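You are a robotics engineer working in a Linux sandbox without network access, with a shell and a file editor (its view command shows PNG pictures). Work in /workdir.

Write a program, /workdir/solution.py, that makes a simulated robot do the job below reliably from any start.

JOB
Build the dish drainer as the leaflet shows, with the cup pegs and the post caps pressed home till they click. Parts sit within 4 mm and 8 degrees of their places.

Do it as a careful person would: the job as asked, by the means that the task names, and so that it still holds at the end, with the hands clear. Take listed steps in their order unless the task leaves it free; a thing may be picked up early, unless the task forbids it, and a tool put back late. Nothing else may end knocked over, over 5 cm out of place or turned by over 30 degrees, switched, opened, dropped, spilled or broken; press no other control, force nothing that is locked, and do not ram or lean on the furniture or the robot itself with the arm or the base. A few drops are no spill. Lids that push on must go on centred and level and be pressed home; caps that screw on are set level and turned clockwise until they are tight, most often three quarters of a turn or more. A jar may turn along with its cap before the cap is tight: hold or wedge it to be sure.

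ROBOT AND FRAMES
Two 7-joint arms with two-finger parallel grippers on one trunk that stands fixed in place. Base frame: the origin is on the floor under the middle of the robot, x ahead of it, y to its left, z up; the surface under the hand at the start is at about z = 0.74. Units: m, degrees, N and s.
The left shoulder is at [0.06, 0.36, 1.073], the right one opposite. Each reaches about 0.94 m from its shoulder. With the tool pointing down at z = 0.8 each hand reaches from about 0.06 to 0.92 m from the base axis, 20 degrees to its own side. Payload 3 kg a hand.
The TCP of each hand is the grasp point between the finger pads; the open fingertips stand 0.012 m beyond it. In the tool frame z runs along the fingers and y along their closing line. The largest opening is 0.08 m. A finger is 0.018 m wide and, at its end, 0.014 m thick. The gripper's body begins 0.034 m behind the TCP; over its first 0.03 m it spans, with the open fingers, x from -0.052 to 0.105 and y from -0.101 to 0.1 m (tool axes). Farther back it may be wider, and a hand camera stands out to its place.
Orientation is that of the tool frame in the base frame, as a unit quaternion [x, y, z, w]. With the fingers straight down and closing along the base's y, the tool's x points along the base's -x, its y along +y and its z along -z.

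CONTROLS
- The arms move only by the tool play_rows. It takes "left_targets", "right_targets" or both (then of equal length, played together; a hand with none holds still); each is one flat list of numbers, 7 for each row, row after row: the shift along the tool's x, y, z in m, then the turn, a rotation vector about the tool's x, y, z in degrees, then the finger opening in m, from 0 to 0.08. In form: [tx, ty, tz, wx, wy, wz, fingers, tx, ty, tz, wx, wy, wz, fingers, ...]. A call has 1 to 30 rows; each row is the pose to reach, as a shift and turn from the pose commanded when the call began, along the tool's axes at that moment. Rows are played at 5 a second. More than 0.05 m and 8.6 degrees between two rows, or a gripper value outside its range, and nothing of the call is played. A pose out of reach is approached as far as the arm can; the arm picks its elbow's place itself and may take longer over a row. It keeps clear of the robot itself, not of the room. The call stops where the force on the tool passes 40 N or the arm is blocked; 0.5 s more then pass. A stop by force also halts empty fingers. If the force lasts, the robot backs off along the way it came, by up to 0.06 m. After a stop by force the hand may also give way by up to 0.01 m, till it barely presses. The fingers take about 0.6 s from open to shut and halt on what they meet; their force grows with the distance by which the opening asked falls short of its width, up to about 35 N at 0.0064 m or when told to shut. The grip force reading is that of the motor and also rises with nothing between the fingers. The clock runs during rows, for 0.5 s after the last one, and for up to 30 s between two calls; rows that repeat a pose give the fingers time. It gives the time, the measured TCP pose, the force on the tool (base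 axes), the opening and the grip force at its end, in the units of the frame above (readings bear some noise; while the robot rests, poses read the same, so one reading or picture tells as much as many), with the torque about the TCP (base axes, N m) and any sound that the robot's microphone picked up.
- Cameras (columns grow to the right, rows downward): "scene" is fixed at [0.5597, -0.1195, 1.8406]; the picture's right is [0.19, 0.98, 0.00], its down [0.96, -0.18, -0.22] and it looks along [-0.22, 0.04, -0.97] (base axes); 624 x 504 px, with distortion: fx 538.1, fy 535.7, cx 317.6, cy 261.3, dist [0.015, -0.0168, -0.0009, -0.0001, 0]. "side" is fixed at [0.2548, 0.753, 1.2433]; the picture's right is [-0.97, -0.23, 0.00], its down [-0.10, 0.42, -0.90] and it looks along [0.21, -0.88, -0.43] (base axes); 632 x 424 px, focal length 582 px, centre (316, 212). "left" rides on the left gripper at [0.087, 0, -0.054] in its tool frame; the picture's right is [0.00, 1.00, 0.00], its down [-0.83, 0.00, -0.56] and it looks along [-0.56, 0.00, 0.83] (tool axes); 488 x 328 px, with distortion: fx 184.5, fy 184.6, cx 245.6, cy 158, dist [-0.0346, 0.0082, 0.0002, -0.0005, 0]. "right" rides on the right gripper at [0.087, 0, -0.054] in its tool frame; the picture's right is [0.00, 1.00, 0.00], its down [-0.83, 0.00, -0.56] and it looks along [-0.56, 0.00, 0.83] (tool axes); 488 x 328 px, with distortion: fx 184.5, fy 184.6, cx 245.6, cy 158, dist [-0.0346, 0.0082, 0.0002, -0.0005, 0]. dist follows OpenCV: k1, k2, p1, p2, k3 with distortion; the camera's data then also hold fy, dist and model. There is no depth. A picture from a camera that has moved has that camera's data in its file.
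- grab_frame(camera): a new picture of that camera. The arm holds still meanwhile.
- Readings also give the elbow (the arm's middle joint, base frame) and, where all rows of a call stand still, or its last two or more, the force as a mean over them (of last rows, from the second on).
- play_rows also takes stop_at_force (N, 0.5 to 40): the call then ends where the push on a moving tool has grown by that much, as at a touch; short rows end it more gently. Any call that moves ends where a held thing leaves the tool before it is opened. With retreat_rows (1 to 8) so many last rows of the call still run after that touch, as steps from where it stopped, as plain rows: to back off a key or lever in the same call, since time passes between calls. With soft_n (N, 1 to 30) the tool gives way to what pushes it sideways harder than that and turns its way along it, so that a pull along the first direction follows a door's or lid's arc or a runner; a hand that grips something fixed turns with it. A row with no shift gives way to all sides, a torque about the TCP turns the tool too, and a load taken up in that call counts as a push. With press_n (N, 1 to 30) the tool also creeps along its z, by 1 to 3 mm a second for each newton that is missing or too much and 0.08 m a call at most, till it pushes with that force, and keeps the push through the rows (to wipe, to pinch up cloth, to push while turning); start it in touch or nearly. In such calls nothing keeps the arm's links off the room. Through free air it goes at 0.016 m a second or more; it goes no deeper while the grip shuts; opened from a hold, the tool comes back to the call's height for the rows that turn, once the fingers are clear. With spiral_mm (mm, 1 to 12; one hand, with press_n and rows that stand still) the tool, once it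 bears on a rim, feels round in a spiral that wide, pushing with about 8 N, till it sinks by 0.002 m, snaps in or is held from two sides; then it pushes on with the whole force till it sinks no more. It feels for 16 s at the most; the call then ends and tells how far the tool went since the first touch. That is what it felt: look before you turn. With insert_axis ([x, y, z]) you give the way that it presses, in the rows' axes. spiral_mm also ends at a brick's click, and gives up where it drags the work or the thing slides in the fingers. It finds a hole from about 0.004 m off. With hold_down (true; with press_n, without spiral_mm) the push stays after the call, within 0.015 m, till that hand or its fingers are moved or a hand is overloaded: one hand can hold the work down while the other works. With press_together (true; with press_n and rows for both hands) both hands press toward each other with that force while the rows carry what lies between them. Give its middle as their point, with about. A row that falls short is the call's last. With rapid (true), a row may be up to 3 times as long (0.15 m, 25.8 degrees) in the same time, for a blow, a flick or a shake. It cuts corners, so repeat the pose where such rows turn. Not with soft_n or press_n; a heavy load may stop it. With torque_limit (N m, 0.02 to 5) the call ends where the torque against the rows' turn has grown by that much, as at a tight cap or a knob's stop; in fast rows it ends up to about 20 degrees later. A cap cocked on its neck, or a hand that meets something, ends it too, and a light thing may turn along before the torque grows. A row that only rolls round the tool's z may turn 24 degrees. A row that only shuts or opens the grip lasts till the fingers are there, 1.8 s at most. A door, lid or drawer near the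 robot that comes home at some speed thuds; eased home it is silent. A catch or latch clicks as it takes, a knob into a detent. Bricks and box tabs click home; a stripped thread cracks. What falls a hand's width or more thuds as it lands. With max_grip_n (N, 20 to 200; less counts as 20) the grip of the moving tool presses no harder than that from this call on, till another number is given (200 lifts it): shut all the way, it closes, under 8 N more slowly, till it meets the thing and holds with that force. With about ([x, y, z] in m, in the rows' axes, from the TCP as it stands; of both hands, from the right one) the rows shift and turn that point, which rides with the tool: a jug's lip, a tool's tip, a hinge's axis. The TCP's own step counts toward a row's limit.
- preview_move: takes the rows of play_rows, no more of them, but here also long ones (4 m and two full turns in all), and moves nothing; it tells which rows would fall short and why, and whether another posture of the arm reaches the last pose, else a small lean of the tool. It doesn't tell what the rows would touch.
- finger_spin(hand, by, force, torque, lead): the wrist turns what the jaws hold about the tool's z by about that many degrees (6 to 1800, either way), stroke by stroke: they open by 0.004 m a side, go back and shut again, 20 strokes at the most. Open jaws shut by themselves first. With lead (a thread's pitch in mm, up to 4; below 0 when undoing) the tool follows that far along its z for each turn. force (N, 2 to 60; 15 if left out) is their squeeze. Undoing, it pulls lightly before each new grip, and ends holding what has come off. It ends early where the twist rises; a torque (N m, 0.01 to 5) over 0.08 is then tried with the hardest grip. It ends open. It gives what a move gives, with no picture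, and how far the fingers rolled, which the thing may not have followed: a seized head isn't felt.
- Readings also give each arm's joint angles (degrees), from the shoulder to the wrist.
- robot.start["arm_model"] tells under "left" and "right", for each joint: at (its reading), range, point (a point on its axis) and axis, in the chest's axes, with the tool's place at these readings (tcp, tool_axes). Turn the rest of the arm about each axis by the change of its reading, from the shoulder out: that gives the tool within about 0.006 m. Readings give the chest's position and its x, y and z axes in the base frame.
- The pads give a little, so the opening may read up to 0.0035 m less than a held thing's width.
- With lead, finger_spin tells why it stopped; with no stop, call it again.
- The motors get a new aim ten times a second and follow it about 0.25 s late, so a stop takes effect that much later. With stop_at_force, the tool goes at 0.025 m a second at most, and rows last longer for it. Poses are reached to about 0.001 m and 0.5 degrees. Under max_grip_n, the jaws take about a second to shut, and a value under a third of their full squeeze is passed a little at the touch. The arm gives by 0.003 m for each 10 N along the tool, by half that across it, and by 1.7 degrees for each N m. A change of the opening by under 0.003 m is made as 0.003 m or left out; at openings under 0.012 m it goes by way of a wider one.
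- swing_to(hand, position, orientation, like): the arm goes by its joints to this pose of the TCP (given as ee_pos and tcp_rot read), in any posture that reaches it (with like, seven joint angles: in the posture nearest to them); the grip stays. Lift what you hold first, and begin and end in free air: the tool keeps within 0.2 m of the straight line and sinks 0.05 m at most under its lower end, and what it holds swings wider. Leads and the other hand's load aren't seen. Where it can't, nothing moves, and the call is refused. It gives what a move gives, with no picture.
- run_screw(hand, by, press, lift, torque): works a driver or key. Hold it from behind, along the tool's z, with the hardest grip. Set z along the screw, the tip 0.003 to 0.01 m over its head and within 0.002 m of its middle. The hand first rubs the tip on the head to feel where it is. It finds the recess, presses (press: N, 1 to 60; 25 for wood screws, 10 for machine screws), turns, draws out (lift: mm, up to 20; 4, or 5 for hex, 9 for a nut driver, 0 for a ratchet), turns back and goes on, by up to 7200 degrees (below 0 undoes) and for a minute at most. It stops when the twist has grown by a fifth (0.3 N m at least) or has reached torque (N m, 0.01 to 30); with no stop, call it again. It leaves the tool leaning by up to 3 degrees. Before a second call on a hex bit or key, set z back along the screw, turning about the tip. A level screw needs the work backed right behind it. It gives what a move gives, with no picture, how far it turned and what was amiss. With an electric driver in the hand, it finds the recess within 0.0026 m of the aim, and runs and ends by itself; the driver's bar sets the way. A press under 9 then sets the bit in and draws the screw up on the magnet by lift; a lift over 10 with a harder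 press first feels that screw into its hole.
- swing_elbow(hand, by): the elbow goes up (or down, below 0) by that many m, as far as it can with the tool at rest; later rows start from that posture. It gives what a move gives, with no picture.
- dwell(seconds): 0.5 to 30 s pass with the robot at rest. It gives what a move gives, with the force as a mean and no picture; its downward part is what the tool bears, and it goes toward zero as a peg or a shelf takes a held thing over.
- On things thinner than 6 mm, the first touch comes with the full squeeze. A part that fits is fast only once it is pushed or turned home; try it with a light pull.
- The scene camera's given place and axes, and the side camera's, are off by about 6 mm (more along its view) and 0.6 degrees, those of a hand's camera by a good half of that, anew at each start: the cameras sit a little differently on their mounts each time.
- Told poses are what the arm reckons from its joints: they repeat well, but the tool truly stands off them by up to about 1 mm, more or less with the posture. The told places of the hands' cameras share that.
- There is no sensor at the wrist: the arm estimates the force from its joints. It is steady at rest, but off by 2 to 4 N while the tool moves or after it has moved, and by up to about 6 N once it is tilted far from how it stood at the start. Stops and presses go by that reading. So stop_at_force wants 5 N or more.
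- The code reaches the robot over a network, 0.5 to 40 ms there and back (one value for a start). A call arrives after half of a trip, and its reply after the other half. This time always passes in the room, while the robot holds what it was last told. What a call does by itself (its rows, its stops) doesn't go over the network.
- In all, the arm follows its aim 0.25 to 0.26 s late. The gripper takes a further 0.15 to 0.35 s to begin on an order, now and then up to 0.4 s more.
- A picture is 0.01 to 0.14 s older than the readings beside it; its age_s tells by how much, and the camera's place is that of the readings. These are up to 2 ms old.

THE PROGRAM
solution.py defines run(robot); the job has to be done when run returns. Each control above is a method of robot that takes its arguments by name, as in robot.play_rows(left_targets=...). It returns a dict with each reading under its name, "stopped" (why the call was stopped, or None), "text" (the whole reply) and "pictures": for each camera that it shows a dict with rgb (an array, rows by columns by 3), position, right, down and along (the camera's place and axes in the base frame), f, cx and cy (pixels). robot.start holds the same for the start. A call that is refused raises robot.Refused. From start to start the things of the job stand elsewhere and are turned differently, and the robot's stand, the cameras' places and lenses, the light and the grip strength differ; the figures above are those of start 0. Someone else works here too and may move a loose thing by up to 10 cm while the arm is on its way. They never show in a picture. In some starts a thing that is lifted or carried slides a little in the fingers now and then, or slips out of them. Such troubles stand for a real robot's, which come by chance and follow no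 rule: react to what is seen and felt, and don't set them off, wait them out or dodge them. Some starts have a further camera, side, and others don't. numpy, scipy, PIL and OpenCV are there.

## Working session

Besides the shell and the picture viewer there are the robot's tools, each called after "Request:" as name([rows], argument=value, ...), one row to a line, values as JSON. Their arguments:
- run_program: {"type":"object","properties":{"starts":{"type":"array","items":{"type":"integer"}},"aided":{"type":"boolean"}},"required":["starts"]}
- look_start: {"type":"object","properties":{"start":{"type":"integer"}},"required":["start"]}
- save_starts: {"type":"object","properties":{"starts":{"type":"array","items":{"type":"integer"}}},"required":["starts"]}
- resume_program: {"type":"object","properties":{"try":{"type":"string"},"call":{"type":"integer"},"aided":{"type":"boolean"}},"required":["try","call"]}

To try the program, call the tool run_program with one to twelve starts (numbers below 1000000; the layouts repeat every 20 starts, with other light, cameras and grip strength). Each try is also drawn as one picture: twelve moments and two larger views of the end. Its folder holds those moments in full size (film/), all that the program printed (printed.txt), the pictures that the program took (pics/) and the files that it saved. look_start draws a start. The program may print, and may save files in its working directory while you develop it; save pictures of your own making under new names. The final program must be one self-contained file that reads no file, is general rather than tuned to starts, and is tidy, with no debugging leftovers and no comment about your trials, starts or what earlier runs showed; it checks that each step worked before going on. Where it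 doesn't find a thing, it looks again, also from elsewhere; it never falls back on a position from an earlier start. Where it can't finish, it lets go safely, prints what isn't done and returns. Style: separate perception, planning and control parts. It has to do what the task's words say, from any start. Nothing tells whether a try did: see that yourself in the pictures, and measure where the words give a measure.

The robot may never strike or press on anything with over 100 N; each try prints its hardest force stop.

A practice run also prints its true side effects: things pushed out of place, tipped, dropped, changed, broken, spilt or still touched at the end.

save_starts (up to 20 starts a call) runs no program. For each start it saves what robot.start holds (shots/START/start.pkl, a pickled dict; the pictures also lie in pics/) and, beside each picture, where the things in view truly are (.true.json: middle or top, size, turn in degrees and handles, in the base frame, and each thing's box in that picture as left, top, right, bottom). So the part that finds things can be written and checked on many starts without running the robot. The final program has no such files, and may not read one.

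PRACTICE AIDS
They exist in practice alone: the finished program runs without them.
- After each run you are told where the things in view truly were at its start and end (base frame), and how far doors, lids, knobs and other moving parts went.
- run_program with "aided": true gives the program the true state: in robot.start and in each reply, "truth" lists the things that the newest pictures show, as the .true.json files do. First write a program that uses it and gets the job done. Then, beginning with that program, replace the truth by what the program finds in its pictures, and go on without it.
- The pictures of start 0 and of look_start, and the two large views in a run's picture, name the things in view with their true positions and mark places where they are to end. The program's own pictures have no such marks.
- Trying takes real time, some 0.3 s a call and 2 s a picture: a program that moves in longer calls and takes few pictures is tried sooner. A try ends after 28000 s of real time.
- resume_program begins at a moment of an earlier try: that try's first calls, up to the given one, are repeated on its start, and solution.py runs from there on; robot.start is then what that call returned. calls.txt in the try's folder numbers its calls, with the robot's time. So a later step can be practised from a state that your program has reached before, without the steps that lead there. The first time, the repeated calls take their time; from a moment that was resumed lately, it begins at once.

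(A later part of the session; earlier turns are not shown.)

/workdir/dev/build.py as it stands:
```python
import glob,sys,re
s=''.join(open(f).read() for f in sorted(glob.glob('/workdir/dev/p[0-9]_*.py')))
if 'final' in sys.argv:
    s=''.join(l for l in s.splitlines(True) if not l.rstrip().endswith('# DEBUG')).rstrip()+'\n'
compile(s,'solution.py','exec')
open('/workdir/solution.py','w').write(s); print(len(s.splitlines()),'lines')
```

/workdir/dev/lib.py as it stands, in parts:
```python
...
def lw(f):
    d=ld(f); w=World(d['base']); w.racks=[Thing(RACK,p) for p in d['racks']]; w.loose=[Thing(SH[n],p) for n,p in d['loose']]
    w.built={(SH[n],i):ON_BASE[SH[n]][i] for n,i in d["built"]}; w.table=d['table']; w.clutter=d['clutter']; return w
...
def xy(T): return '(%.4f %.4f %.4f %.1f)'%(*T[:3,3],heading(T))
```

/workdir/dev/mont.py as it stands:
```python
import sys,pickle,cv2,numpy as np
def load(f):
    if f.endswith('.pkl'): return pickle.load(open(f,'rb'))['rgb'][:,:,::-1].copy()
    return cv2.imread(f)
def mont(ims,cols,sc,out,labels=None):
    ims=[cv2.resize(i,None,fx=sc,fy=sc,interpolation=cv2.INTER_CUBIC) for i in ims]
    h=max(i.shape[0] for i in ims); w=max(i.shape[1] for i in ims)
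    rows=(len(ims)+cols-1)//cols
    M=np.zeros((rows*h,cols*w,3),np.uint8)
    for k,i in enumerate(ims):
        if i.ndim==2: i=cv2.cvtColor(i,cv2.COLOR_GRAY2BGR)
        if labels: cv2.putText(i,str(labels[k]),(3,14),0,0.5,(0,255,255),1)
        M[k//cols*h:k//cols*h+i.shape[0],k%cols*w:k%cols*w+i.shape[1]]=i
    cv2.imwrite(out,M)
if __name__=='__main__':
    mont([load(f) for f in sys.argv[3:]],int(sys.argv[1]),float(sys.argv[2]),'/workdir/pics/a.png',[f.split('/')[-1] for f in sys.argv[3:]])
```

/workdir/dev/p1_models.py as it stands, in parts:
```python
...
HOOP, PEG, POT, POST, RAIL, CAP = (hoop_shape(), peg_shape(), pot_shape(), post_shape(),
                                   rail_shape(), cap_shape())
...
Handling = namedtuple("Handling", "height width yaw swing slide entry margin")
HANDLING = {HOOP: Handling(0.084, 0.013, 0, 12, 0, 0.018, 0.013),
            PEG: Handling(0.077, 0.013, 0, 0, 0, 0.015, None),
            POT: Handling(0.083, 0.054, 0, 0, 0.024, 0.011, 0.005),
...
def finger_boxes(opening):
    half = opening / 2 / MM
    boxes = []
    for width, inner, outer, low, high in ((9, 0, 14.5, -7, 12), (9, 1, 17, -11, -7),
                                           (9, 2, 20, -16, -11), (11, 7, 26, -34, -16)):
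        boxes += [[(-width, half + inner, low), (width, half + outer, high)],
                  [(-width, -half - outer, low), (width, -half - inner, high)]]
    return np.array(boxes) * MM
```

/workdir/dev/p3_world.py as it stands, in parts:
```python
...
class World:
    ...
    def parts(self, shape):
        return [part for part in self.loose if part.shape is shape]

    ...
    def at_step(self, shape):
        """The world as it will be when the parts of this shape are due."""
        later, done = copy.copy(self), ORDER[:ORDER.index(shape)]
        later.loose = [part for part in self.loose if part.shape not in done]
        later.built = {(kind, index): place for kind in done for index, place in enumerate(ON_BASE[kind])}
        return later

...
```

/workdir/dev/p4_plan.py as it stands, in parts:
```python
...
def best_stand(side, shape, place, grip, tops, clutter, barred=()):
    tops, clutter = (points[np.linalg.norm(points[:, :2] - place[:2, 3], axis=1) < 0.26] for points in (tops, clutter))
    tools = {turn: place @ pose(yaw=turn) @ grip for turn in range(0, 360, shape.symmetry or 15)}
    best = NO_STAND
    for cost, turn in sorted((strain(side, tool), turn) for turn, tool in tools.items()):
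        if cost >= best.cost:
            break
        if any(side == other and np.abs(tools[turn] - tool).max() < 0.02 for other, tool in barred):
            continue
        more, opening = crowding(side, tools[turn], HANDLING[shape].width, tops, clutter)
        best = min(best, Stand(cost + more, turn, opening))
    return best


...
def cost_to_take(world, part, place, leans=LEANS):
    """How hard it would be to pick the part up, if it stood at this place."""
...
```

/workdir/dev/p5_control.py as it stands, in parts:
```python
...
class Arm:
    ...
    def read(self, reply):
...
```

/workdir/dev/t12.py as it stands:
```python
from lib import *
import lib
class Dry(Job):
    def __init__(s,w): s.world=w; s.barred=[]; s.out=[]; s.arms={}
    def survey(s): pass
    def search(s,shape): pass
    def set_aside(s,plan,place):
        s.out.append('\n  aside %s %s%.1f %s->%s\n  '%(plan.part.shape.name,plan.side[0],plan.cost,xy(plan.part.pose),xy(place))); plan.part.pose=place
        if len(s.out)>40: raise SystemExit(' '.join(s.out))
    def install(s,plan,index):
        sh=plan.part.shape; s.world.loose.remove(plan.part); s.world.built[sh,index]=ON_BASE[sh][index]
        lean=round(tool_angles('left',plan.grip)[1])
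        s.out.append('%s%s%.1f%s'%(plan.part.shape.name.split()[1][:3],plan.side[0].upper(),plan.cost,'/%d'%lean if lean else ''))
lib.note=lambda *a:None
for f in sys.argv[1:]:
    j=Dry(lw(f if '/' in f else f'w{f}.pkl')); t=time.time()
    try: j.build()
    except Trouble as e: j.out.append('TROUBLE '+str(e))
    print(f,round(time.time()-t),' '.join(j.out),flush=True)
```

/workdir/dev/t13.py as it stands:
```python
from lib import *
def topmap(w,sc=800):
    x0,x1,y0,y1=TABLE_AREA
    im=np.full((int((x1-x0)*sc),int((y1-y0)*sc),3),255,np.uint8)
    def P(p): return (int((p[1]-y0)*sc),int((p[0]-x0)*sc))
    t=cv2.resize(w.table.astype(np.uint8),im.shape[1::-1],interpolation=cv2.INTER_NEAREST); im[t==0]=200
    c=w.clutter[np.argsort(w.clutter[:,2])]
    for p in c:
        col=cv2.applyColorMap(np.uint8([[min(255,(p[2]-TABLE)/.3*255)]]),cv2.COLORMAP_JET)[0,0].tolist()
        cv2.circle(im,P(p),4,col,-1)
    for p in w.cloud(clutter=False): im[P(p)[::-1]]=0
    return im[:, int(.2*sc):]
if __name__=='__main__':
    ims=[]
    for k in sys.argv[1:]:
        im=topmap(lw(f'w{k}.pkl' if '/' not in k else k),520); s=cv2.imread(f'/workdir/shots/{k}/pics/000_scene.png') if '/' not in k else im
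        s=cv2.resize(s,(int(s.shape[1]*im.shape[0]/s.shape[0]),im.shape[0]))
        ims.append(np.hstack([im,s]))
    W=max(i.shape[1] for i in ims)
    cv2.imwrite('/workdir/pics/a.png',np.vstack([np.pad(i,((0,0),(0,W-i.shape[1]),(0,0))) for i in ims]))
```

```bash
cd /workdir/dev; python3 - <<'EOF'
s=open('p1_models.py').read()
s=s.replace('''(9, 0, 14.5, -7, 12), (9, 1, 17, -11, -7),
                                           (9, 2, 20, -16, -11), (11, 7, 26, -34, -16)):''','''(9, 0, 14.5, -7, 12), (9, 1, 17, -11, -7), (9, 2, 20, -16, -11),
                                           (11, 7, 23, -21, -16), (11, 7, 26, -34, -21)):''')
s=s.replace("PEG: Handling(0.077","PEG: Handling(0.079")
open('p1_models.py','w').write(s)
EOF
sed -i 's/w.cloud(clutter=False)/w.tops()/' t13.py; python3 t13.py 9 7; python3 - <<'EOF'
from lib import *
w=lw('w9.pkl')
for p in w.parts(CAP): print(xy(p.pose), cost_to_take(w,p,p.pose), cost_to_take(w.at_step(CAP),p,p.pose))
print(xy(w.base))
EOF
```

```text
(0.6187 -0.0243 0.7400 0.0) inf inf
(0.3611 0.0783 0.7400 -0.0) 0.007087027969861816 0.007087027969861816
(0.7349 0.1181 0.7400 0.0) 3.674029025338159 3.674029025338159
(0.4106 0.1647 0.7400 -0.0) 0.041654258351069215 0.041654258351069215
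(0.5255 -0.2476 0.7386 -1.6)
```

View /workdir/pics/a.png

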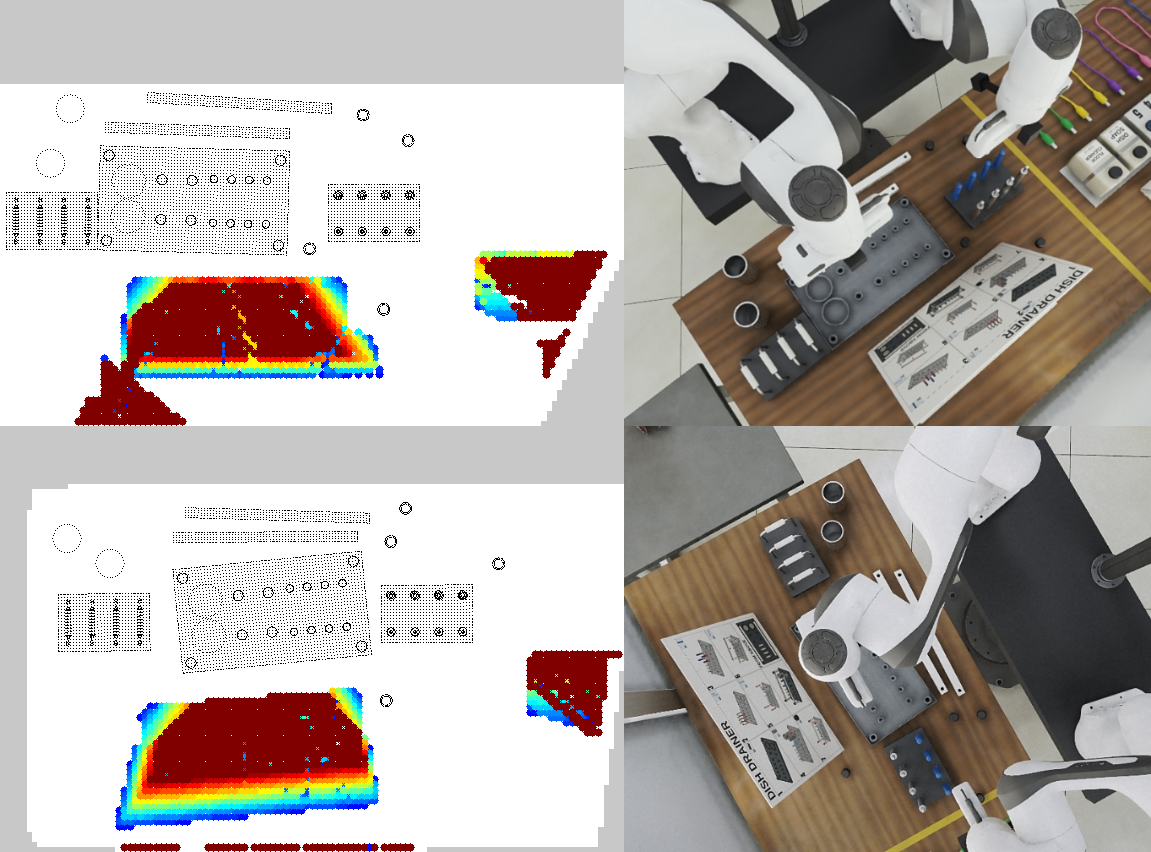

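```bash
cd /workdir/dev; sed -i 's/range(0, 360, shape.symmetry or 15)/range(0, 360, shape.symmetry or (5 if shape is CAP else 15))/' p4_plan.py; timeout 250 python3 t12.py 9 3 & timeout 250 python3 t12.py 7 0; wait; python3 build.py
```

```text
7 24 
  aside side rail l3.1 (0.3533 -0.1098 0.7400 0.4)->(0.2683 -0.1098 0.7400 0.4)
   hooR0.1 hooR2.5 hooR2.5 hooR2.5 pegL1.4 pegL1.4/-10 pegL1.5 pegL1.2 potR0.2 potR0.3 posR1.8/-10 posR1.8/-10 posR1.9/-10 posL0.1 raiL2.0 raiL1.5 capR0.8 capL0.6 capL2.0/-10 capL5.0/-20
9 47 
  aside side rail l1.9 (0.3909 -0.2399 0.7400 -2.0)->(0.3109 0.0401 0.7400 -2.0)
   hooR0.2 hooR2.6 hooR2.6 hooR2.6 pegR1.6/-10 pegR1.4/-10 pegR1.5 pegR1.2 potR0.2 potR0.7 posR2.2 posR0.6 posL1.9/-10 posL0.1 
  aside post cap r15.1 (0.6187 -0.0243 0.7400 0.0)->(0.6387 0.0757 0.7400 0.0)
   raiR1.7 raiL1.6 capR0.8 capR0.8 capL3.2/-10 capL4.1/-10
0 27 hooR4.2/-10 hooR2.6 hooR2.6 hooR2.6 pegL1.4 pegL1.4/-10 pegL1.4 pegL1.1 potR0.2 potR1.2 posR1.8/-10 posR1.9/-10 posR1.8/-10 posL0.1 raiL1.9 raiL2.4 capR0.8 capL0.6 capR1.9 capL3.2/-10
3 24 
  aside side rail r1.6 (0.3898 -0.0543 0.7400 -3.6)->(0.3798 -0.0543 0.7400 -3.6)
   hooR0.2 hooR2.6 hooR2.6 hooR2.6 pegL1.4 pegL1.4/-10 pegL1.4 pegL1.1 potR0.4 potR0.3 posR1.9/-10 posL2.1/10 posL2.0/10 posL0.1 raiL2.2 raiR3.2 capR0.8 capL0.7 capL2.3/-10 capL6.2/-20
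1531 lines
```

Request:
run_program(starts=[3,4,5,6], aided=true)

```text
start 3: the program crashed; ended at 15 s after 7 calls; force stops 0; side effects: none; picture: runs/009_start3/film.png
truly, at the start (base frame, m): drainer base middle [0.535, -0.078, 0.755], turned -92.0 degrees; plate hoop middle [0.566, -0.301, 0.791], turned -90.0 degrees; corner post middle [0.586, 0.319, 0.809], turned -90.0 degrees; plate hoop middle [0.566, -0.347, 0.791], turned -90.0 degrees; corner post middle [0.586, 0.273, 0.809], turned -90.0 degrees; plate hoop middle [0.566, -0.393, 0.791], turned -90.0 degrees; corner post middle [0.586, 0.227, 0.809], turned -90.0 degrees; plate hoop middle [0.566, -0.439, 0.791], turned -90.0 degrees; corner post middle [0.586, 0.181, 0.809], turned -90.0 degrees; cutlery pot middle [0.418, -0.371, 0.79], turned -70.0 degrees; side rail middle [0.331, -0.141, 0.747], turned -89.0 degrees; cutlery pot middle [0.408, -0.451, 0.79], turned -4.0 degrees; side rail middle [0.39, -0.053, 0.747], turned -94.0 degrees; cup peg middle [0.516, 0.319, 0.792], turned -90.0 degrees; post cap middle [0.441, 0.169, 0.749], turned 51.0 degrees; cup peg middle [0.516, 0.273, 0.792], turned -90.0 degrees
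truly, at the end (base frame, m): drainer base middle [0.535, -0.078, 0.755], turned -92.0 degrees; plate hoop middle [0.566, -0.301, 0.791], turned -90.0 degrees; corner post middle [0.586, 0.319, 0.809], turned -90.0 degrees; plate hoop middle [0.566, -0.347, 0.791], turned -90.0 degrees; corner post middle [0.586, 0.273, 0.809], turned -90.0 degrees; plate hoop middle [0.566, -0.393, 0.791], turned -90.0 degrees; corner post middle [0.586, 0.227, 0.809], turned -90.0 degrees; plate hoop middle [0.566, -0.439, 0.791], turned -90.0 degrees; corner post middle [0.586, 0.181, 0.809], turned -90.0 degrees; cutlery pot middle [0.418, -0.371, 0.79], turned -70.0 degrees; side rail middle [0.331, -0.141, 0.747], turned -89.0 degrees; cutlery pot middle [0.408, -0.451, 0.79], turned -4.0 degrees; side rail middle [0.39, -0.053, 0.747], turned -94.0 degrees; cup peg middle [0.516, 0.319, 0.792], turned -90.0 degrees; post cap middle [0.441, 0.169, 0.749], turned 51.0 degrees; cup peg middle [0.516, 0.273, 0.792], turned -90.0 degrees
Traceback (most recent call last):
  File "solution.py", line 1501, in run
    job.build()
    ~~~~~~~~~^^
  File "solution.py", line 1476, in build
    self.survey()
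    ~~~~~~~~~~~^^
  File "solution.py", line 1235, in survey
    close, base = self.calibrate(arm, base)
                  ~~~~~~~~~~~~~~^^^^^^^^^^^
  File "solution.py", line 1209, in calibrate
    views = [self.view_from(arm, x - 0.05, y + 0.03 * sign, 0.40, 0, 25)]
             ~~~~~~~~~~~~~~^^^^^^^^^^^^^^^^^^^^^^^^^^^^^^^^^^^^^^^^^^^^^
  File "solution.py", line 1183, in view_from
    return arm.look()
           ~~~~~~~~^^
  File "solution.py", line 1075, in look
    self.width = reply[f"{self.side}_gripper_width"]
                 ~~~~~^^^^^^^^^^^^^^^^^^^^^^^^^^^^^^
KeyError: 'left_gripper_width'

start 4: the program crashed; ended at 16 s after 8 calls; force stops 0; side effects: none; picture: runs/009_start4/film.png
truly, at the start (base frame, m): drainer base middle [0.514, -0.183, 0.755], turned -91.0 degrees; plate hoop middle [0.516, -0.401, 0.791], turned -90.0 degrees; corner post middle [0.536, 0.219, 0.809], turned -90.0 degrees; plate hoop middle [0.516, -0.447, 0.791], turned -90.0 degrees; corner post middle [0.536, 0.173, 0.809], turned -90.0 degrees; plate hoop middle [0.516, -0.493, 0.791], turned -90.0 degrees; corner post middle [0.536, 0.127, 0.809], turned -90.0 degrees; plate hoop middle [0.516, -0.539, 0.791], turned -90.0 degrees; corner post middle [0.536, 0.081, 0.809], turned -90.0 degrees; cutlery pot middle [0.354, -0.404, 0.79], turned 86.0 degrees; side rail middle [0.295, -0.224, 0.747], turned -91.0 degrees; cutlery pot middle [0.32, -0.498, 0.79], turned 68.0 degrees; side rail middle [0.341, -0.115, 0.747], turned -89.0 degrees; cup peg middle [0.466, 0.219, 0.792], turned -90.0 degrees; post cap middle [0.408, 0.106, 0.749], turned -18.0 degrees; cup peg middle [0.466, 0.173, 0.792], turned -90.0 degrees
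truly, at the end (base frame, m): drainer base middle [0.514, -0.183, 0.755], turned -91.0 degrees; plate hoop middle [0.516, -0.401, 0.791], turned -90.0 degrees; corner post middle [0.536, 0.219, 0.809], turned -90.0 degrees; plate hoop middle [0.516, -0.447, 0.791], turned -90.0 degrees; corner post middle [0.536, 0.173, 0.809], turned -90.0 degrees; plate hoop middle [0.516, -0.493, 0.791], turned -90.0 degrees; corner post middle [0.536, 0.127, 0.809], turned -90.0 degrees; plate hoop middle [0.516, -0.539, 0.791], turned -90.0 degrees; corner post middle [0.536, 0.081, 0.809], turned -90.0 degrees; cutlery pot middle [0.354, -0.404, 0.79], turned 86.0 degrees; side rail middle [0.295, -0.224, 0.747], turned -91.0 degrees; cutlery pot middle [0.32, -0.498, 0.79], turned 68.0 degrees; side rail middle [0.341, -0.115, 0.747], turned -89.0 degrees; cup peg middle [0.466, 0.219, 0.792], turned -90.0 degrees; post cap middle [0.408, 0.106, 0.749], turned -18.0 degrees; cup peg middle [0.466, 0.173, 0.792], turned -90.0 degrees
Traceback (most recent call last):
  File "solution.py", line 1501, in run
    job.build()
    ~~~~~~~~~^^
  File "solution.py", line 1476, in build
    self.survey()
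    ~~~~~~~~~~~^^
  File "solution.py", line 1235, in survey
    close, base = self.calibrate(arm, base)
                  ~~~~~~~~~~~~~~^^^^^^^^^^^
  File "solution.py", line 1209, in calibrate
    views = [self.view_from(arm, x - 0.05, y + 0.03 * sign, 0.40, 0, 25)]
             ~~~~~~~~~~~~~~^^^^^^^^^^^^^^^^^^^^^^^^^^^^^^^^^^^^^^^^^^^^^
  File "solution.py", line 1183, in view_from
    return arm.look()
           ~~~~~~~~^^
  File "solution.py", line 1075, in look
    self.width = reply[f"{self.side}_gripper_width"]
                 ~~~~~^^^^^^^^^^^^^^^^^^^^^^^^^^^^^^
KeyError: 'left_gripper_width'

start 5: the program crashed; ended at 18 s after 8 calls; force stops 0; side effects: none; picture: runs/009_start5/film.png
truly, at the start (base frame, m): drainer base middle [0.495, -0.157, 0.755], turned -89.0 degrees; plate hoop middle [0.516, -0.401, 0.791], turned -90.0 degrees; corner post middle [0.536, 0.219, 0.809], turned -90.0 degrees; plate hoop middle [0.516, -0.447, 0.791], turned -90.0 degrees; corner post middle [0.536, 0.173, 0.809], turned -90.0 degrees; plate hoop middle [0.516, -0.493, 0.791], turned -90.0 degrees; corner post middle [0.536, 0.127, 0.809], turned -90.0 degrees; plate hoop middle [0.516, -0.539, 0.791], turned -90.0 degrees; corner post middle [0.536, 0.081, 0.809], turned -90.0 degrees; cutlery pot middle [0.301, -0.445, 0.79], turned 20.0 degrees; side rail middle [0.299, -0.054, 0.747], turned -86.0 degrees; cutlery pot middle [0.315, -0.531, 0.79], turned 174.0 degrees; side rail middle [0.358, -0.129, 0.747], turned -88.0 degrees; cup peg middle [0.466, 0.219, 0.792], turned -90.0 degrees; post cap middle [0.392, 0.255, 0.749], turned 79.0 degrees; cup peg middle [0.466, 0.173, 0.792], turned -90.0 degrees
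truly, at the end (base frame, m): drainer base middle [0.495, -0.157, 0.755], turned -89.0 degrees; plate hoop middle [0.516, -0.401, 0.791], turned -90.0 degrees; corner post middle [0.536, 0.219, 0.809], turned -90.0 degrees; plate hoop middle [0.516, -0.447, 0.791], turned -90.0 degrees; corner post middle [0.536, 0.173, 0.809], turned -90.0 degrees; plate hoop middle [0.516, -0.493, 0.791], turned -90.0 degrees; corner post middle [0.536, 0.127, 0.809], turned -90.0 degrees; plate hoop middle [0.516, -0.539, 0.791], turned -90.0 degrees; corner post middle [0.536, 0.081, 0.809], turned -90.0 degrees; cutlery pot middle [0.301, -0.445, 0.79], turned 20.0 degrees; side rail middle [0.299, -0.054, 0.747], turned -86.0 degrees; cutlery pot middle [0.315, -0.531, 0.79], turned 174.0 degrees; side rail middle [0.358, -0.129, 0.747], turned -88.0 degrees; cup peg middle [0.466, 0.219, 0.792], turned -90.0 degrees; post cap middle [0.392, 0.255, 0.749], turned 79.0 degrees; cup peg middle [0.466, 0.173, 0.792], turned -90.0 degrees
Traceback (most recent call last):
  File "solution.py", line 1501, in run
    job.build()
    ~~~~~~~~~^^
  File "solution.py", line 1476, in build
    self.survey()
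    ~~~~~~~~~~~^^
  File "solution.py", line 1235, in survey
    close, base = self.calibrate(arm, base)
                  ~~~~~~~~~~~~~~^^^^^^^^^^^
  File "solution.py", line 1209, in calibrate
    views = [self.view_from(arm, x - 0.05, y + 0.03 * sign, 0.40, 0, 25)]
             ~~~~~~~~~~~~~~^^^^^^^^^^^^^^^^^^^^^^^^^^^^^^^^^^^^^^^^^^^^^
  File "solution.py", line 1183, in view_from
    return arm.look()
           ~~~~~~~~^^
  File "solution.py", line 1075, in look
    self.width = reply[f"{self.side}_gripper_width"]
                 ~~~~~^^^^^^^^^^^^^^^^^^^^^^^^^^^^^^
KeyError: 'left_gripper_width'

start 6: the program crashed; ended at 16 s after 8 calls; force stops 0; side effects: none; picture: runs/009_start6/film.png
truly, at the start (base frame, m): drainer base middle [0.487, -0.127, 0.755], turned -92.0 degrees; plate hoop middle [0.516, -0.351, 0.791], turned -90.0 degrees; corner post middle [0.536, 0.269, 0.809], turned -90.0 degrees; plate hoop middle [0.516, -0.397, 0.791], turned -90.0 degrees; corner post middle [0.536, 0.223, 0.809], turned -90.0 degrees; plate hoop middle [0.516, -0.443, 0.791], turned -90.0 degrees; corner post middle [0.536, 0.177, 0.809], turned -90.0 degrees; plate hoop middle [0.516, -0.489, 0.791], turned -90.0 degrees; corner post middle [0.536, 0.131, 0.809], turned -90.0 degrees; cutlery pot middle [0.309, -0.422, 0.79], turned 168.0 degrees; side rail middle [0.285, -0.133, 0.747], turned -86.0 degrees; cutlery pot middle [0.353, -0.523, 0.79], turned -119.0 degrees; side rail middle [0.347, -0.086, 0.747], turned -88.0 degrees; cup peg middle [0.466, 0.269, 0.792], turned -90.0 degrees; post cap middle [0.362, 0.304, 0.749], turned 38.0 degrees; cup peg middle [0.466, 0.223, 0.792], turned -90.0 degrees
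truly, at the end (base frame, m): drainer base middle [0.487, -0.127, 0.755], turned -92.0 degrees; plate hoop middle [0.516, -0.351, 0.791], turned -90.0 degrees; corner post middle [0.536, 0.269, 0.809], turned -90.0 degrees; plate hoop middle [0.516, -0.397, 0.791], turned -90.0 degrees; corner post middle [0.536, 0.223, 0.809], turned -90.0 degrees; plate hoop middle [0.516, -0.443, 0.791], turned -90.0 degrees; corner post middle [0.536, 0.177, 0.809], turned -90.0 degrees; plate hoop middle [0.516, -0.489, 0.791], turned -90.0 degrees; corner post middle [0.536, 0.131, 0.809], turned -90.0 degrees; cutlery pot middle [0.309, -0.422, 0.79], turned 168.0 degrees; side rail middle [0.285, -0.133, 0.747], turned -86.0 degrees; cutlery pot middle [0.353, -0.523, 0.79], turned -119.0 degrees; side rail middle [0.347, -0.086, 0.747], turned -88.0 degrees; cup peg middle [0.466, 0.269, 0.792], turned -90.0 degrees; post cap middle [0.362, 0.304, 0.749], turned 38.0 degrees; cup peg middle [0.466, 0.223, 0.792], turned -90.0 degrees
Traceback (most recent call last):
  File "solution.py", line 1501, in run
    job.build()
    ~~~~~~~~~^^
  File "solution.py", line 1476, in build
    self.survey()
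    ~~~~~~~~~~~^^
  File "solution.py", line 1235, in survey
    close, base = self.calibrate(arm, base)
                  ~~~~~~~~~~~~~~^^^^^^^^^^^
  File "solution.py", line 1209, in calibrate
    views = [self.view_from(arm, x - 0.05, y + 0.03 * sign, 0.40, 0, 25)]
             ~~~~~~~~~~~~~~^^^^^^^^^^^^^^^^^^^^^^^^^^^^^^^^^^^^^^^^^^^^^
  File "solution.py", line 1183, in view_from
    return arm.look()
           ~~~~~~~~^^
  File "solution.py", line 1075, in look
    self.width = reply[f"{self.side}_gripper_width"]
                 ~~~~~^^^^^^^^^^^^^^^^^^^^^^^^^^^^^^
KeyError: 'left_gripper_width'
```

```bash
cd /workdir; ls; ls dev; wc -l dev/p*.py; cat dev/build.py; cat dev/p0_head.py dev/p1_models.py
```

```text
dev
pics
runs
shots
solution.py
start0
truth.py
ba0.py
brief.py
build.py
cal.pkl
explib.py
lib.py
mont.py
o1.txt
o2.txt
old
ov0.py
p0_head.py
p1_models.py
p2_perception.py
p3_world.py
p4_plan.py
p5_control.py
p6_job.py
p7_debug.py
sv.py
t1.py
t10.py
t11.py
t12.py
t13.py
t14.py
t2.py
t3.py
t4.py
t5.py
t6.py
t7.py
t8.py
t9.py
vis0.py
w0.pkl
w1.pkl
w2.pkl
w3.pkl
w4.pkl
w5.pkl
w6.pkl
w7.pkl
w8.pkl
w9.pkl
x0.npy
   80 dev/p0_head.py
  239 dev/p1_models.py
  345 dev/p2_perception.py
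  117 dev/p3_world.py
  248 dev/p4_plan.py
  115 dev/p5_control.py
  361 dev/p6_job.py
   26 dev/p7_debug.py
 1531 total
import glob,sys,re
s=''.join(open(f).read() for f in sorted(glob.glob('/workdir/dev/p[0-9]_*.py')))
if 'final' in sys.argv:
    s=''.join(l for l in s.splitlines(True) if not l.rstrip().endswith('# DEBUG')).rstrip()+'\n'
compile(s,'solution.py','exec')
open('/workdir/solution.py','w').write(s); print(len(s.splitlines()),'lines')
"""Build the dish drainer: hoops, pegs, pots, posts, rails and caps, in the leaflet's order.

Perception fits models of the parts to the edges in the hand cameras' pictures.
Planning chooses the arm and a grasp that clears everything around it.
Control moves the arms, with guarded contacts. The job ties the three together.
Units are metres and degrees; a pose is a 4 x 4 matrix.
"""
import copy
import itertools
from collections import namedtuple

import cv2
import numpy as np
from scipy.spatial import cKDTree
from scipy.spatial.transform import Rotation

# ---------------------------------------------------------------------------
# Geometry
# ---------------------------------------------------------------------------

MM = 0.001


def pose(x=0.0, y=0.0, z=0.0, yaw=0.0, pitch=0.0, roll=0.0):
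    result = np.eye(4)
    result[:3, :3] = Rotation.from_euler("ZYX", [yaw, pitch, roll], degrees=True).as_matrix()
    result[:3, 3] = x, y, z
    return result


def twist(vector):
    """The pose given by a shift and a rotation vector."""
    result = np.eye(4)
    result[:3, :3] = Rotation.from_rotvec(vector[3:], degrees=True).as_matrix()
    result[:3, 3] = vector[:3]
    return result


def difference(start, end):
    """The shift and rotation vector from start to end, in the axes of start."""
    step = inverse(start) @ end
    return np.r_[step[:3, 3], Rotation.from_matrix(step[:3, :3]).as_rotvec(degrees=True)]


def inverse(frame):
    return np.linalg.inv(frame)


def carry(frame, points):
    return np.asarray(points) @ frame[:3, :3].T + frame[:3, 3]


def shifted(frame, x=0.0, y=0.0, z=0.0):
    return pose(x, y, z) @ frame


def at_height(frame, z):
    return shifted(frame, z=z - frame[2, 3])


def heading(frame):
    return np.degrees(np.arctan2(frame[1, 0], frame[0, 0]))


def wrap(angle, period=360.0):
    return (angle + period / 2) % period - period / 2


def apart(one, other):
    """The level distance between two poses."""
    return np.linalg.norm(one[:2, 3] - other[:2, 3])


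def unit(vectors):
    return vectors / np.maximum(np.linalg.norm(vectors, axis=-1, keepdims=True), 1e-12)


def spaced(low, high, step):
    return np.linspace(low, high, max(2, int(np.ceil((high - low) / step)) + 1))


# ---------------------------------------------------------------------------
# Models of the things, in mm, each with its origin under its middle
# ---------------------------------------------------------------------------

# What tells an edge's inner side from its outer one: weights on red, green and blue.
LIGHT, DARK, BLUE, GREY, BLACK, ANY = range(6)
CUES = np.array([[1, 1, 1], [-1, -1, -1], [-2, 0, 2], [-3, 0, 4.5], [-3, 0, 1.2], [0, 0, 0]]) / 3

Edges = namedtuple("Edges", "points along inward cue")
Contour = namedtuple("Contour", "solid cue lowest highest step", defaults=(-1, 1000, 2))


def joined(groups):
    return Edges(*(np.concatenate(column) for column in zip(*groups)))


def chosen(edges, mask):
    return Edges(*(column[mask] for column in edges))


def circle(radius, z, x=0.0, y=0.0, count=None):
    angles = np.linspace(0, 2 * np.pi, count or max(32, int(radius * 2)), endpoint=False)
    return np.c_[x + radius * np.cos(angles), y + radius * np.sin(angles), 0 * angles + z] * MM


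def round_edge(radius, z, cue, x=0.0, y=0.0):
    points = circle(radius, z, x, y)
    inward = unit(points.mean(0) - points)
    return Edges(points, np.cross(inward, [0, 0, 1]), inward, np.full(len(points), cue))


def polygon_edge(corners, cue, step):
    """Evenly spaced edge points round a closed convex polygon."""
    sides = np.roll(corners, -1, 0) - corners
    lengths = np.linalg.norm(sides, axis=1)
    ends = np.cumsum(lengths)
    places = np.arange(step / 2, ends[-1], step)
    side = np.searchsorted(ends, places)
    along = unit(sides[side])
    points = corners[side] + along * (places - ends[side] + lengths[side])[:, None]
    inward = corners.mean(0) - points
    inward -= along * (inward * along).sum(1, keepdims=True)
    return Edges(points, along, unit(inward), np.full(len(points), cue))


def square_edge(length_x, length_y, z, cue):
    corners = np.array([[i * length_x / 2, j * length_y / 2, z]
                        for i, j in ((1, 1), (-1, 1), (-1, -1), (1, -1))])
    return polygon_edge(corners * MM, cue, 5 * MM)


def turned(*profile, x=0.0, y=0.0):
    """Surface points of a convex body of revolution, from (radius, height) pairs."""
    rings = []
    for (r0, z0), (r1, z1) in zip(profile, profile[1:]):
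        for z in spaced(z0, z1, 6):
            rings.append(circle(np.interp(z, [z0, z1], [r0, r1]), z, x, y, 32))
    return np.concatenate(rings)


def block(length_x, length_y, height):
    """Points on the top of a box and round its foot."""
    top = [[x, y, height] for x in spaced(-length_x / 2, length_x / 2, 6)
           for y in spaced(-length_y / 2, length_y / 2, 6)]
    return np.r_[np.array(top) * MM, square_edge(length_x, length_y, 0, ANY).points]


def highest(points):
    """The highest of these points over each small patch of ground."""
    points = points[np.argsort(-points[:, 2])]
    return points[np.unique(np.round(points[:, :2] / (2 * MM)), axis=0, return_index=True)[1]]


def silhouette(solid, eye):
    """The points of a convex solid that make its outline as seen from the eye, in order."""
    rays = solid - eye
    ahead = unit(rays.mean(0))
    across = np.linalg.svd(ahead[None])[2][1:]
    flat = rays @ across.T / np.maximum(rays @ ahead, MM)[:, None]
    return solid[cv2.convexHull(flat.astype(np.float32), returnPoints=False).ravel()]


def within(outline, eye, points):
    sides = (points - eye) @ np.cross(outline - eye, np.roll(outline, -1, 0) - eye).T
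    return (sides > 0).all(1) | (sides < 0).all(1)


class Shape:
    """Convex solids, for clearance and occlusion, and the edges that a camera sees of them.

    Layers run from the top down, and a contour hides what lies behind it in later layers.
    The mark is a flat outline, as seen from above, by which the thing is searched for.
    """

    def __init__(self, name, solids, layers, mark=None, symmetry=0):
        self.name, self.solids, self.layers, self.mark, self.symmetry = name, solids, layers, mark, symmetry
        self.tops = highest(np.concatenate(solids))
        self.height, self.floor = self.tops[:, 2].max(), -1.0

    def sunk(self, depth):
        """The same shape, with its feet hidden in their holes."""
        shape = copy.copy(self)
        shape.floor = depth
        return shape

    def edges(self, eye):
        groups, screens = [], []
        for layer in self.layers:
            edges, own = layer, []
            if isinstance(layer, Contour):
                own = [silhouette(layer.solid, eye)]
                edges = polygon_edge(own[0], layer.cue, layer.step * MM)
                heights = edges.points[:, 2] / MM
                edges = chosen(edges, (heights >= layer.lowest) & (heights <= layer.highest))
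            for screen in screens:
                edges = chosen(edges, ~within(screen, eye, edges.points))
            groups.append(chosen(edges, edges.points[:, 2] > self.floor))
            screens += own
        return joined(groups)


def places(xs, ys, z):
    return [pose(x * MM, y * MM, z * MM) for y in ys for x in xs]


def base_shape():
    sockets = ([(x, y, 28.2, 7.3, 5.2) for x in (-42, 42) for y in (38, 72, 106, 140)]
               + [(x, y, 25.4, 9.7, 7.1) for x in (-38, 38) for y in (-62, -4)]
               + [(x, y, 30.0, 9.9, 7.0) for x in (-82, 82) for y in (-165, 165)]
               + [(x, -126, 20.5, 32.2, 27.6) for x in (-34, 34)])
    lines = [square_edge(200, 364, 16, GREY), square_edge(196, 360, 16, DARK)]
    for x, y, z, outer, inner in sockets:
        lines += [round_edge(outer, z, LIGHT, x, y), round_edge(inner, z, DARK, x, y)]
    solids = [block(200, 364, 16)]
    solids += [turned((outer, 16), (outer, z), x=x, y=y) for x, y, z, outer, _ in sockets]
    return Shape("base", solids, lines, mark=lines[0], symmetry=360)


def hoop_shape():
    sleeve = carry(pose(z=87.5 * MM, pitch=90), turned((4.9, -25.3), (6.5, -23.7), (6.5, 23.7), (4.9, 25.3)))
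    legs = [turned((2.2, 0), (3, 1), (3, 70), x=x) for x in (-42, 42)]
    bends = [np.r_[circle(3, 70, 42 * side), circle(3, 84, 38 * side), circle(3, 91, 27 * side)]
             for side in (-1, 1)]
    layers = [Contour(sleeve, LIGHT, step=1.5)] + [Contour(leg, ANY, -1, 66, 4) for leg in legs]
    return Shape("plate hoop", [sleeve] + legs + bends, layers, symmetry=180)


def peg_shape():
    stem, collar = turned((6.5, 18), (6.5, 92.4), (3.6, 96)), turned((8.7, 16.5), (8.7, 17.6))
    foot = turned((3, 0), (4, 1.5), (4, 16))
    return Shape("cup peg", [stem, collar, foot],
                 [Contour(stem, BLUE, 26), Contour(collar, BLUE), Contour(foot, BLUE, -1, 14)])


def post_shape():
    shaft, pin = turned((7.9, 19), (7.9, 104)), turned((3.6, 104), (3.6, 128), (2.2, 130))
    foot = turned((3, 0), (4, 1.5), (4, 19))
    layers = [Contour(pin, ANY, 112, step=1), round_edge(7.9, 104, LIGHT), Contour(shaft, ANY, 0, 98, 3),
              Contour(foot, ANY, -1, 14)]
    return Shape("corner post", [shaft, pin, foot], layers)


def pot_shape():
    wall = turned((27, 0), (27, 100))
    rim = [round_edge(26.9, 100, LIGHT), round_edge(24, 100, DARK)]
    return Shape("cutlery pot", [wall], rim + [Contour(wall, ANY, -1, 90, 4)], mark=joined(rim))


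def rail_shape():
    bar = block(19, 354, 14)
    holes = [round_edge(4.8, 14, DARK, y=y) for y in (-165, 165)]
    return Shape("side rail", [bar], holes + [Contour(bar, LIGHT, step=5)],
                 mark=square_edge(19, 354, 14, LIGHT), symmetry=180)


def cap_shape():
    body = turned((11.5, 0), (11.5, 15.5), (8.7, 18))
    return Shape("post cap", [body], [Contour(body, BLACK, step=1.5)], mark=round_edge(12.5, 10, BLACK))


def rack_shape():
    plate = block(110, 176, 18)
    return Shape("rack", [plate], [Contour(plate, GREY, step=2)], square_edge(110, 176, 18, GREY), 180)


def stocked_rack(*kinds):
    """A rack with its parts in it, to be recognised as a whole."""
    layers = [layer._replace(solid=carry(place, layer.solid), lowest=max(layer.lowest, 18), step=4)
              for kind in kinds for place in IN_RACK[kind] for layer in kind.layers
              if isinstance(layer, Contour) and layer.highest > 18]
    return Shape("stocked rack", RACK.solids, layers + RACK.layers, RACK.mark, 360)


BASE, RACK = base_shape(), rack_shape()
HOOP, PEG, POT, POST, RAIL, CAP = (hoop_shape(), peg_shape(), pot_shape(), post_shape(),
                                   rail_shape(), cap_shape())

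# Where the parts stand in their racks, and where the leaflet wants them on the base.
RACK_ROW = (-69, -23, 23, 69)
IN_RACK = {HOOP: places([0], RACK_ROW, 4), PEG: places([-35], RACK_ROW, 4),
           POST: places([35], RACK_ROW, 4)}
ON_BASE = {HOOP: places([0], (140, 106, 72, 38), 10), PEG: places((38, -38), (-4, -62), 10.7),
           POT: places((34, -34), [-126], 10), POST: places((82, -82), (-165, 165), 11),
           RAIL: places((82, -82), [0], 115), CAP: places((82, -82), (-165, 165), 129)}

# How a part is held and fitted.
#   height, width, yaw: the TCP's height over its foot, its width there, and the tool's yaw on it
#   swing, slide: how far the hand's camera can follow it, should it swing or slide down between the pads
#   entry: how deep it goes into or over its seat
#   margin: how high the hand may end with the part yet seated; None where only a click tells
Handling = namedtuple("Handling", "height width yaw swing slide entry margin")
HANDLING = {HOOP: Handling(0.084, 0.013, 0, 12, 0, 0.018, 0.013),
            PEG: Handling(0.079, 0.013, 0, 0, 0, 0.015, None),
            POT: Handling(0.083, 0.054, 0, 0, 0.024, 0.011, 0.005),
            POST: Handling(0.101, 0.016, 0, 0, 0, 0.019, 0.014),
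            RAIL: Handling(0.0145, 0.019, 90, 6, 0.01, 0.026, 0.005),
            CAP: Handling(0.0145, 0.023, 0, 0, 0, 0.012, None)}
ORDER = (HOOP, PEG, POT, POST, RAIL, CAP)
TABLE = 0.74

# The tool pointing down, and its camera's nominal place on it.
DOWN = pose(pitch=180)
CAMERA = pose(0.0866, 0, -0.0538, pitch=-34.23) @ pose(yaw=90)


# The hand as boxes (lowest and highest corner) in the tool frame: body, bracket, camera and wrist.
HAND = np.array([[(-34, -103, -130), (34, 103, -34)], [(-52, -40, -130), (0, 40, -34)],
                 [(0, -26, -110), (106, 26, -34)], [(-60, -60, -300), (60, 60, -110)]]) * MM


def finger_boxes(opening):
    half = opening / 2 / MM
    boxes = []
    for width, inner, outer, low, high in ((9, 0, 14.5, -7, 12), (9, 1, 17, -11, -7), (9, 2, 20, -16, -11),
                                           (11, 7, 23, -21, -16), (11, 7, 26, -34, -21)):
        boxes += [[(-width, half + inner, low), (width, half + outer, high)],
                  [(-width, -half - outer, low), (width, -half - inner, high)]]
    return np.array(boxes) * MM
```

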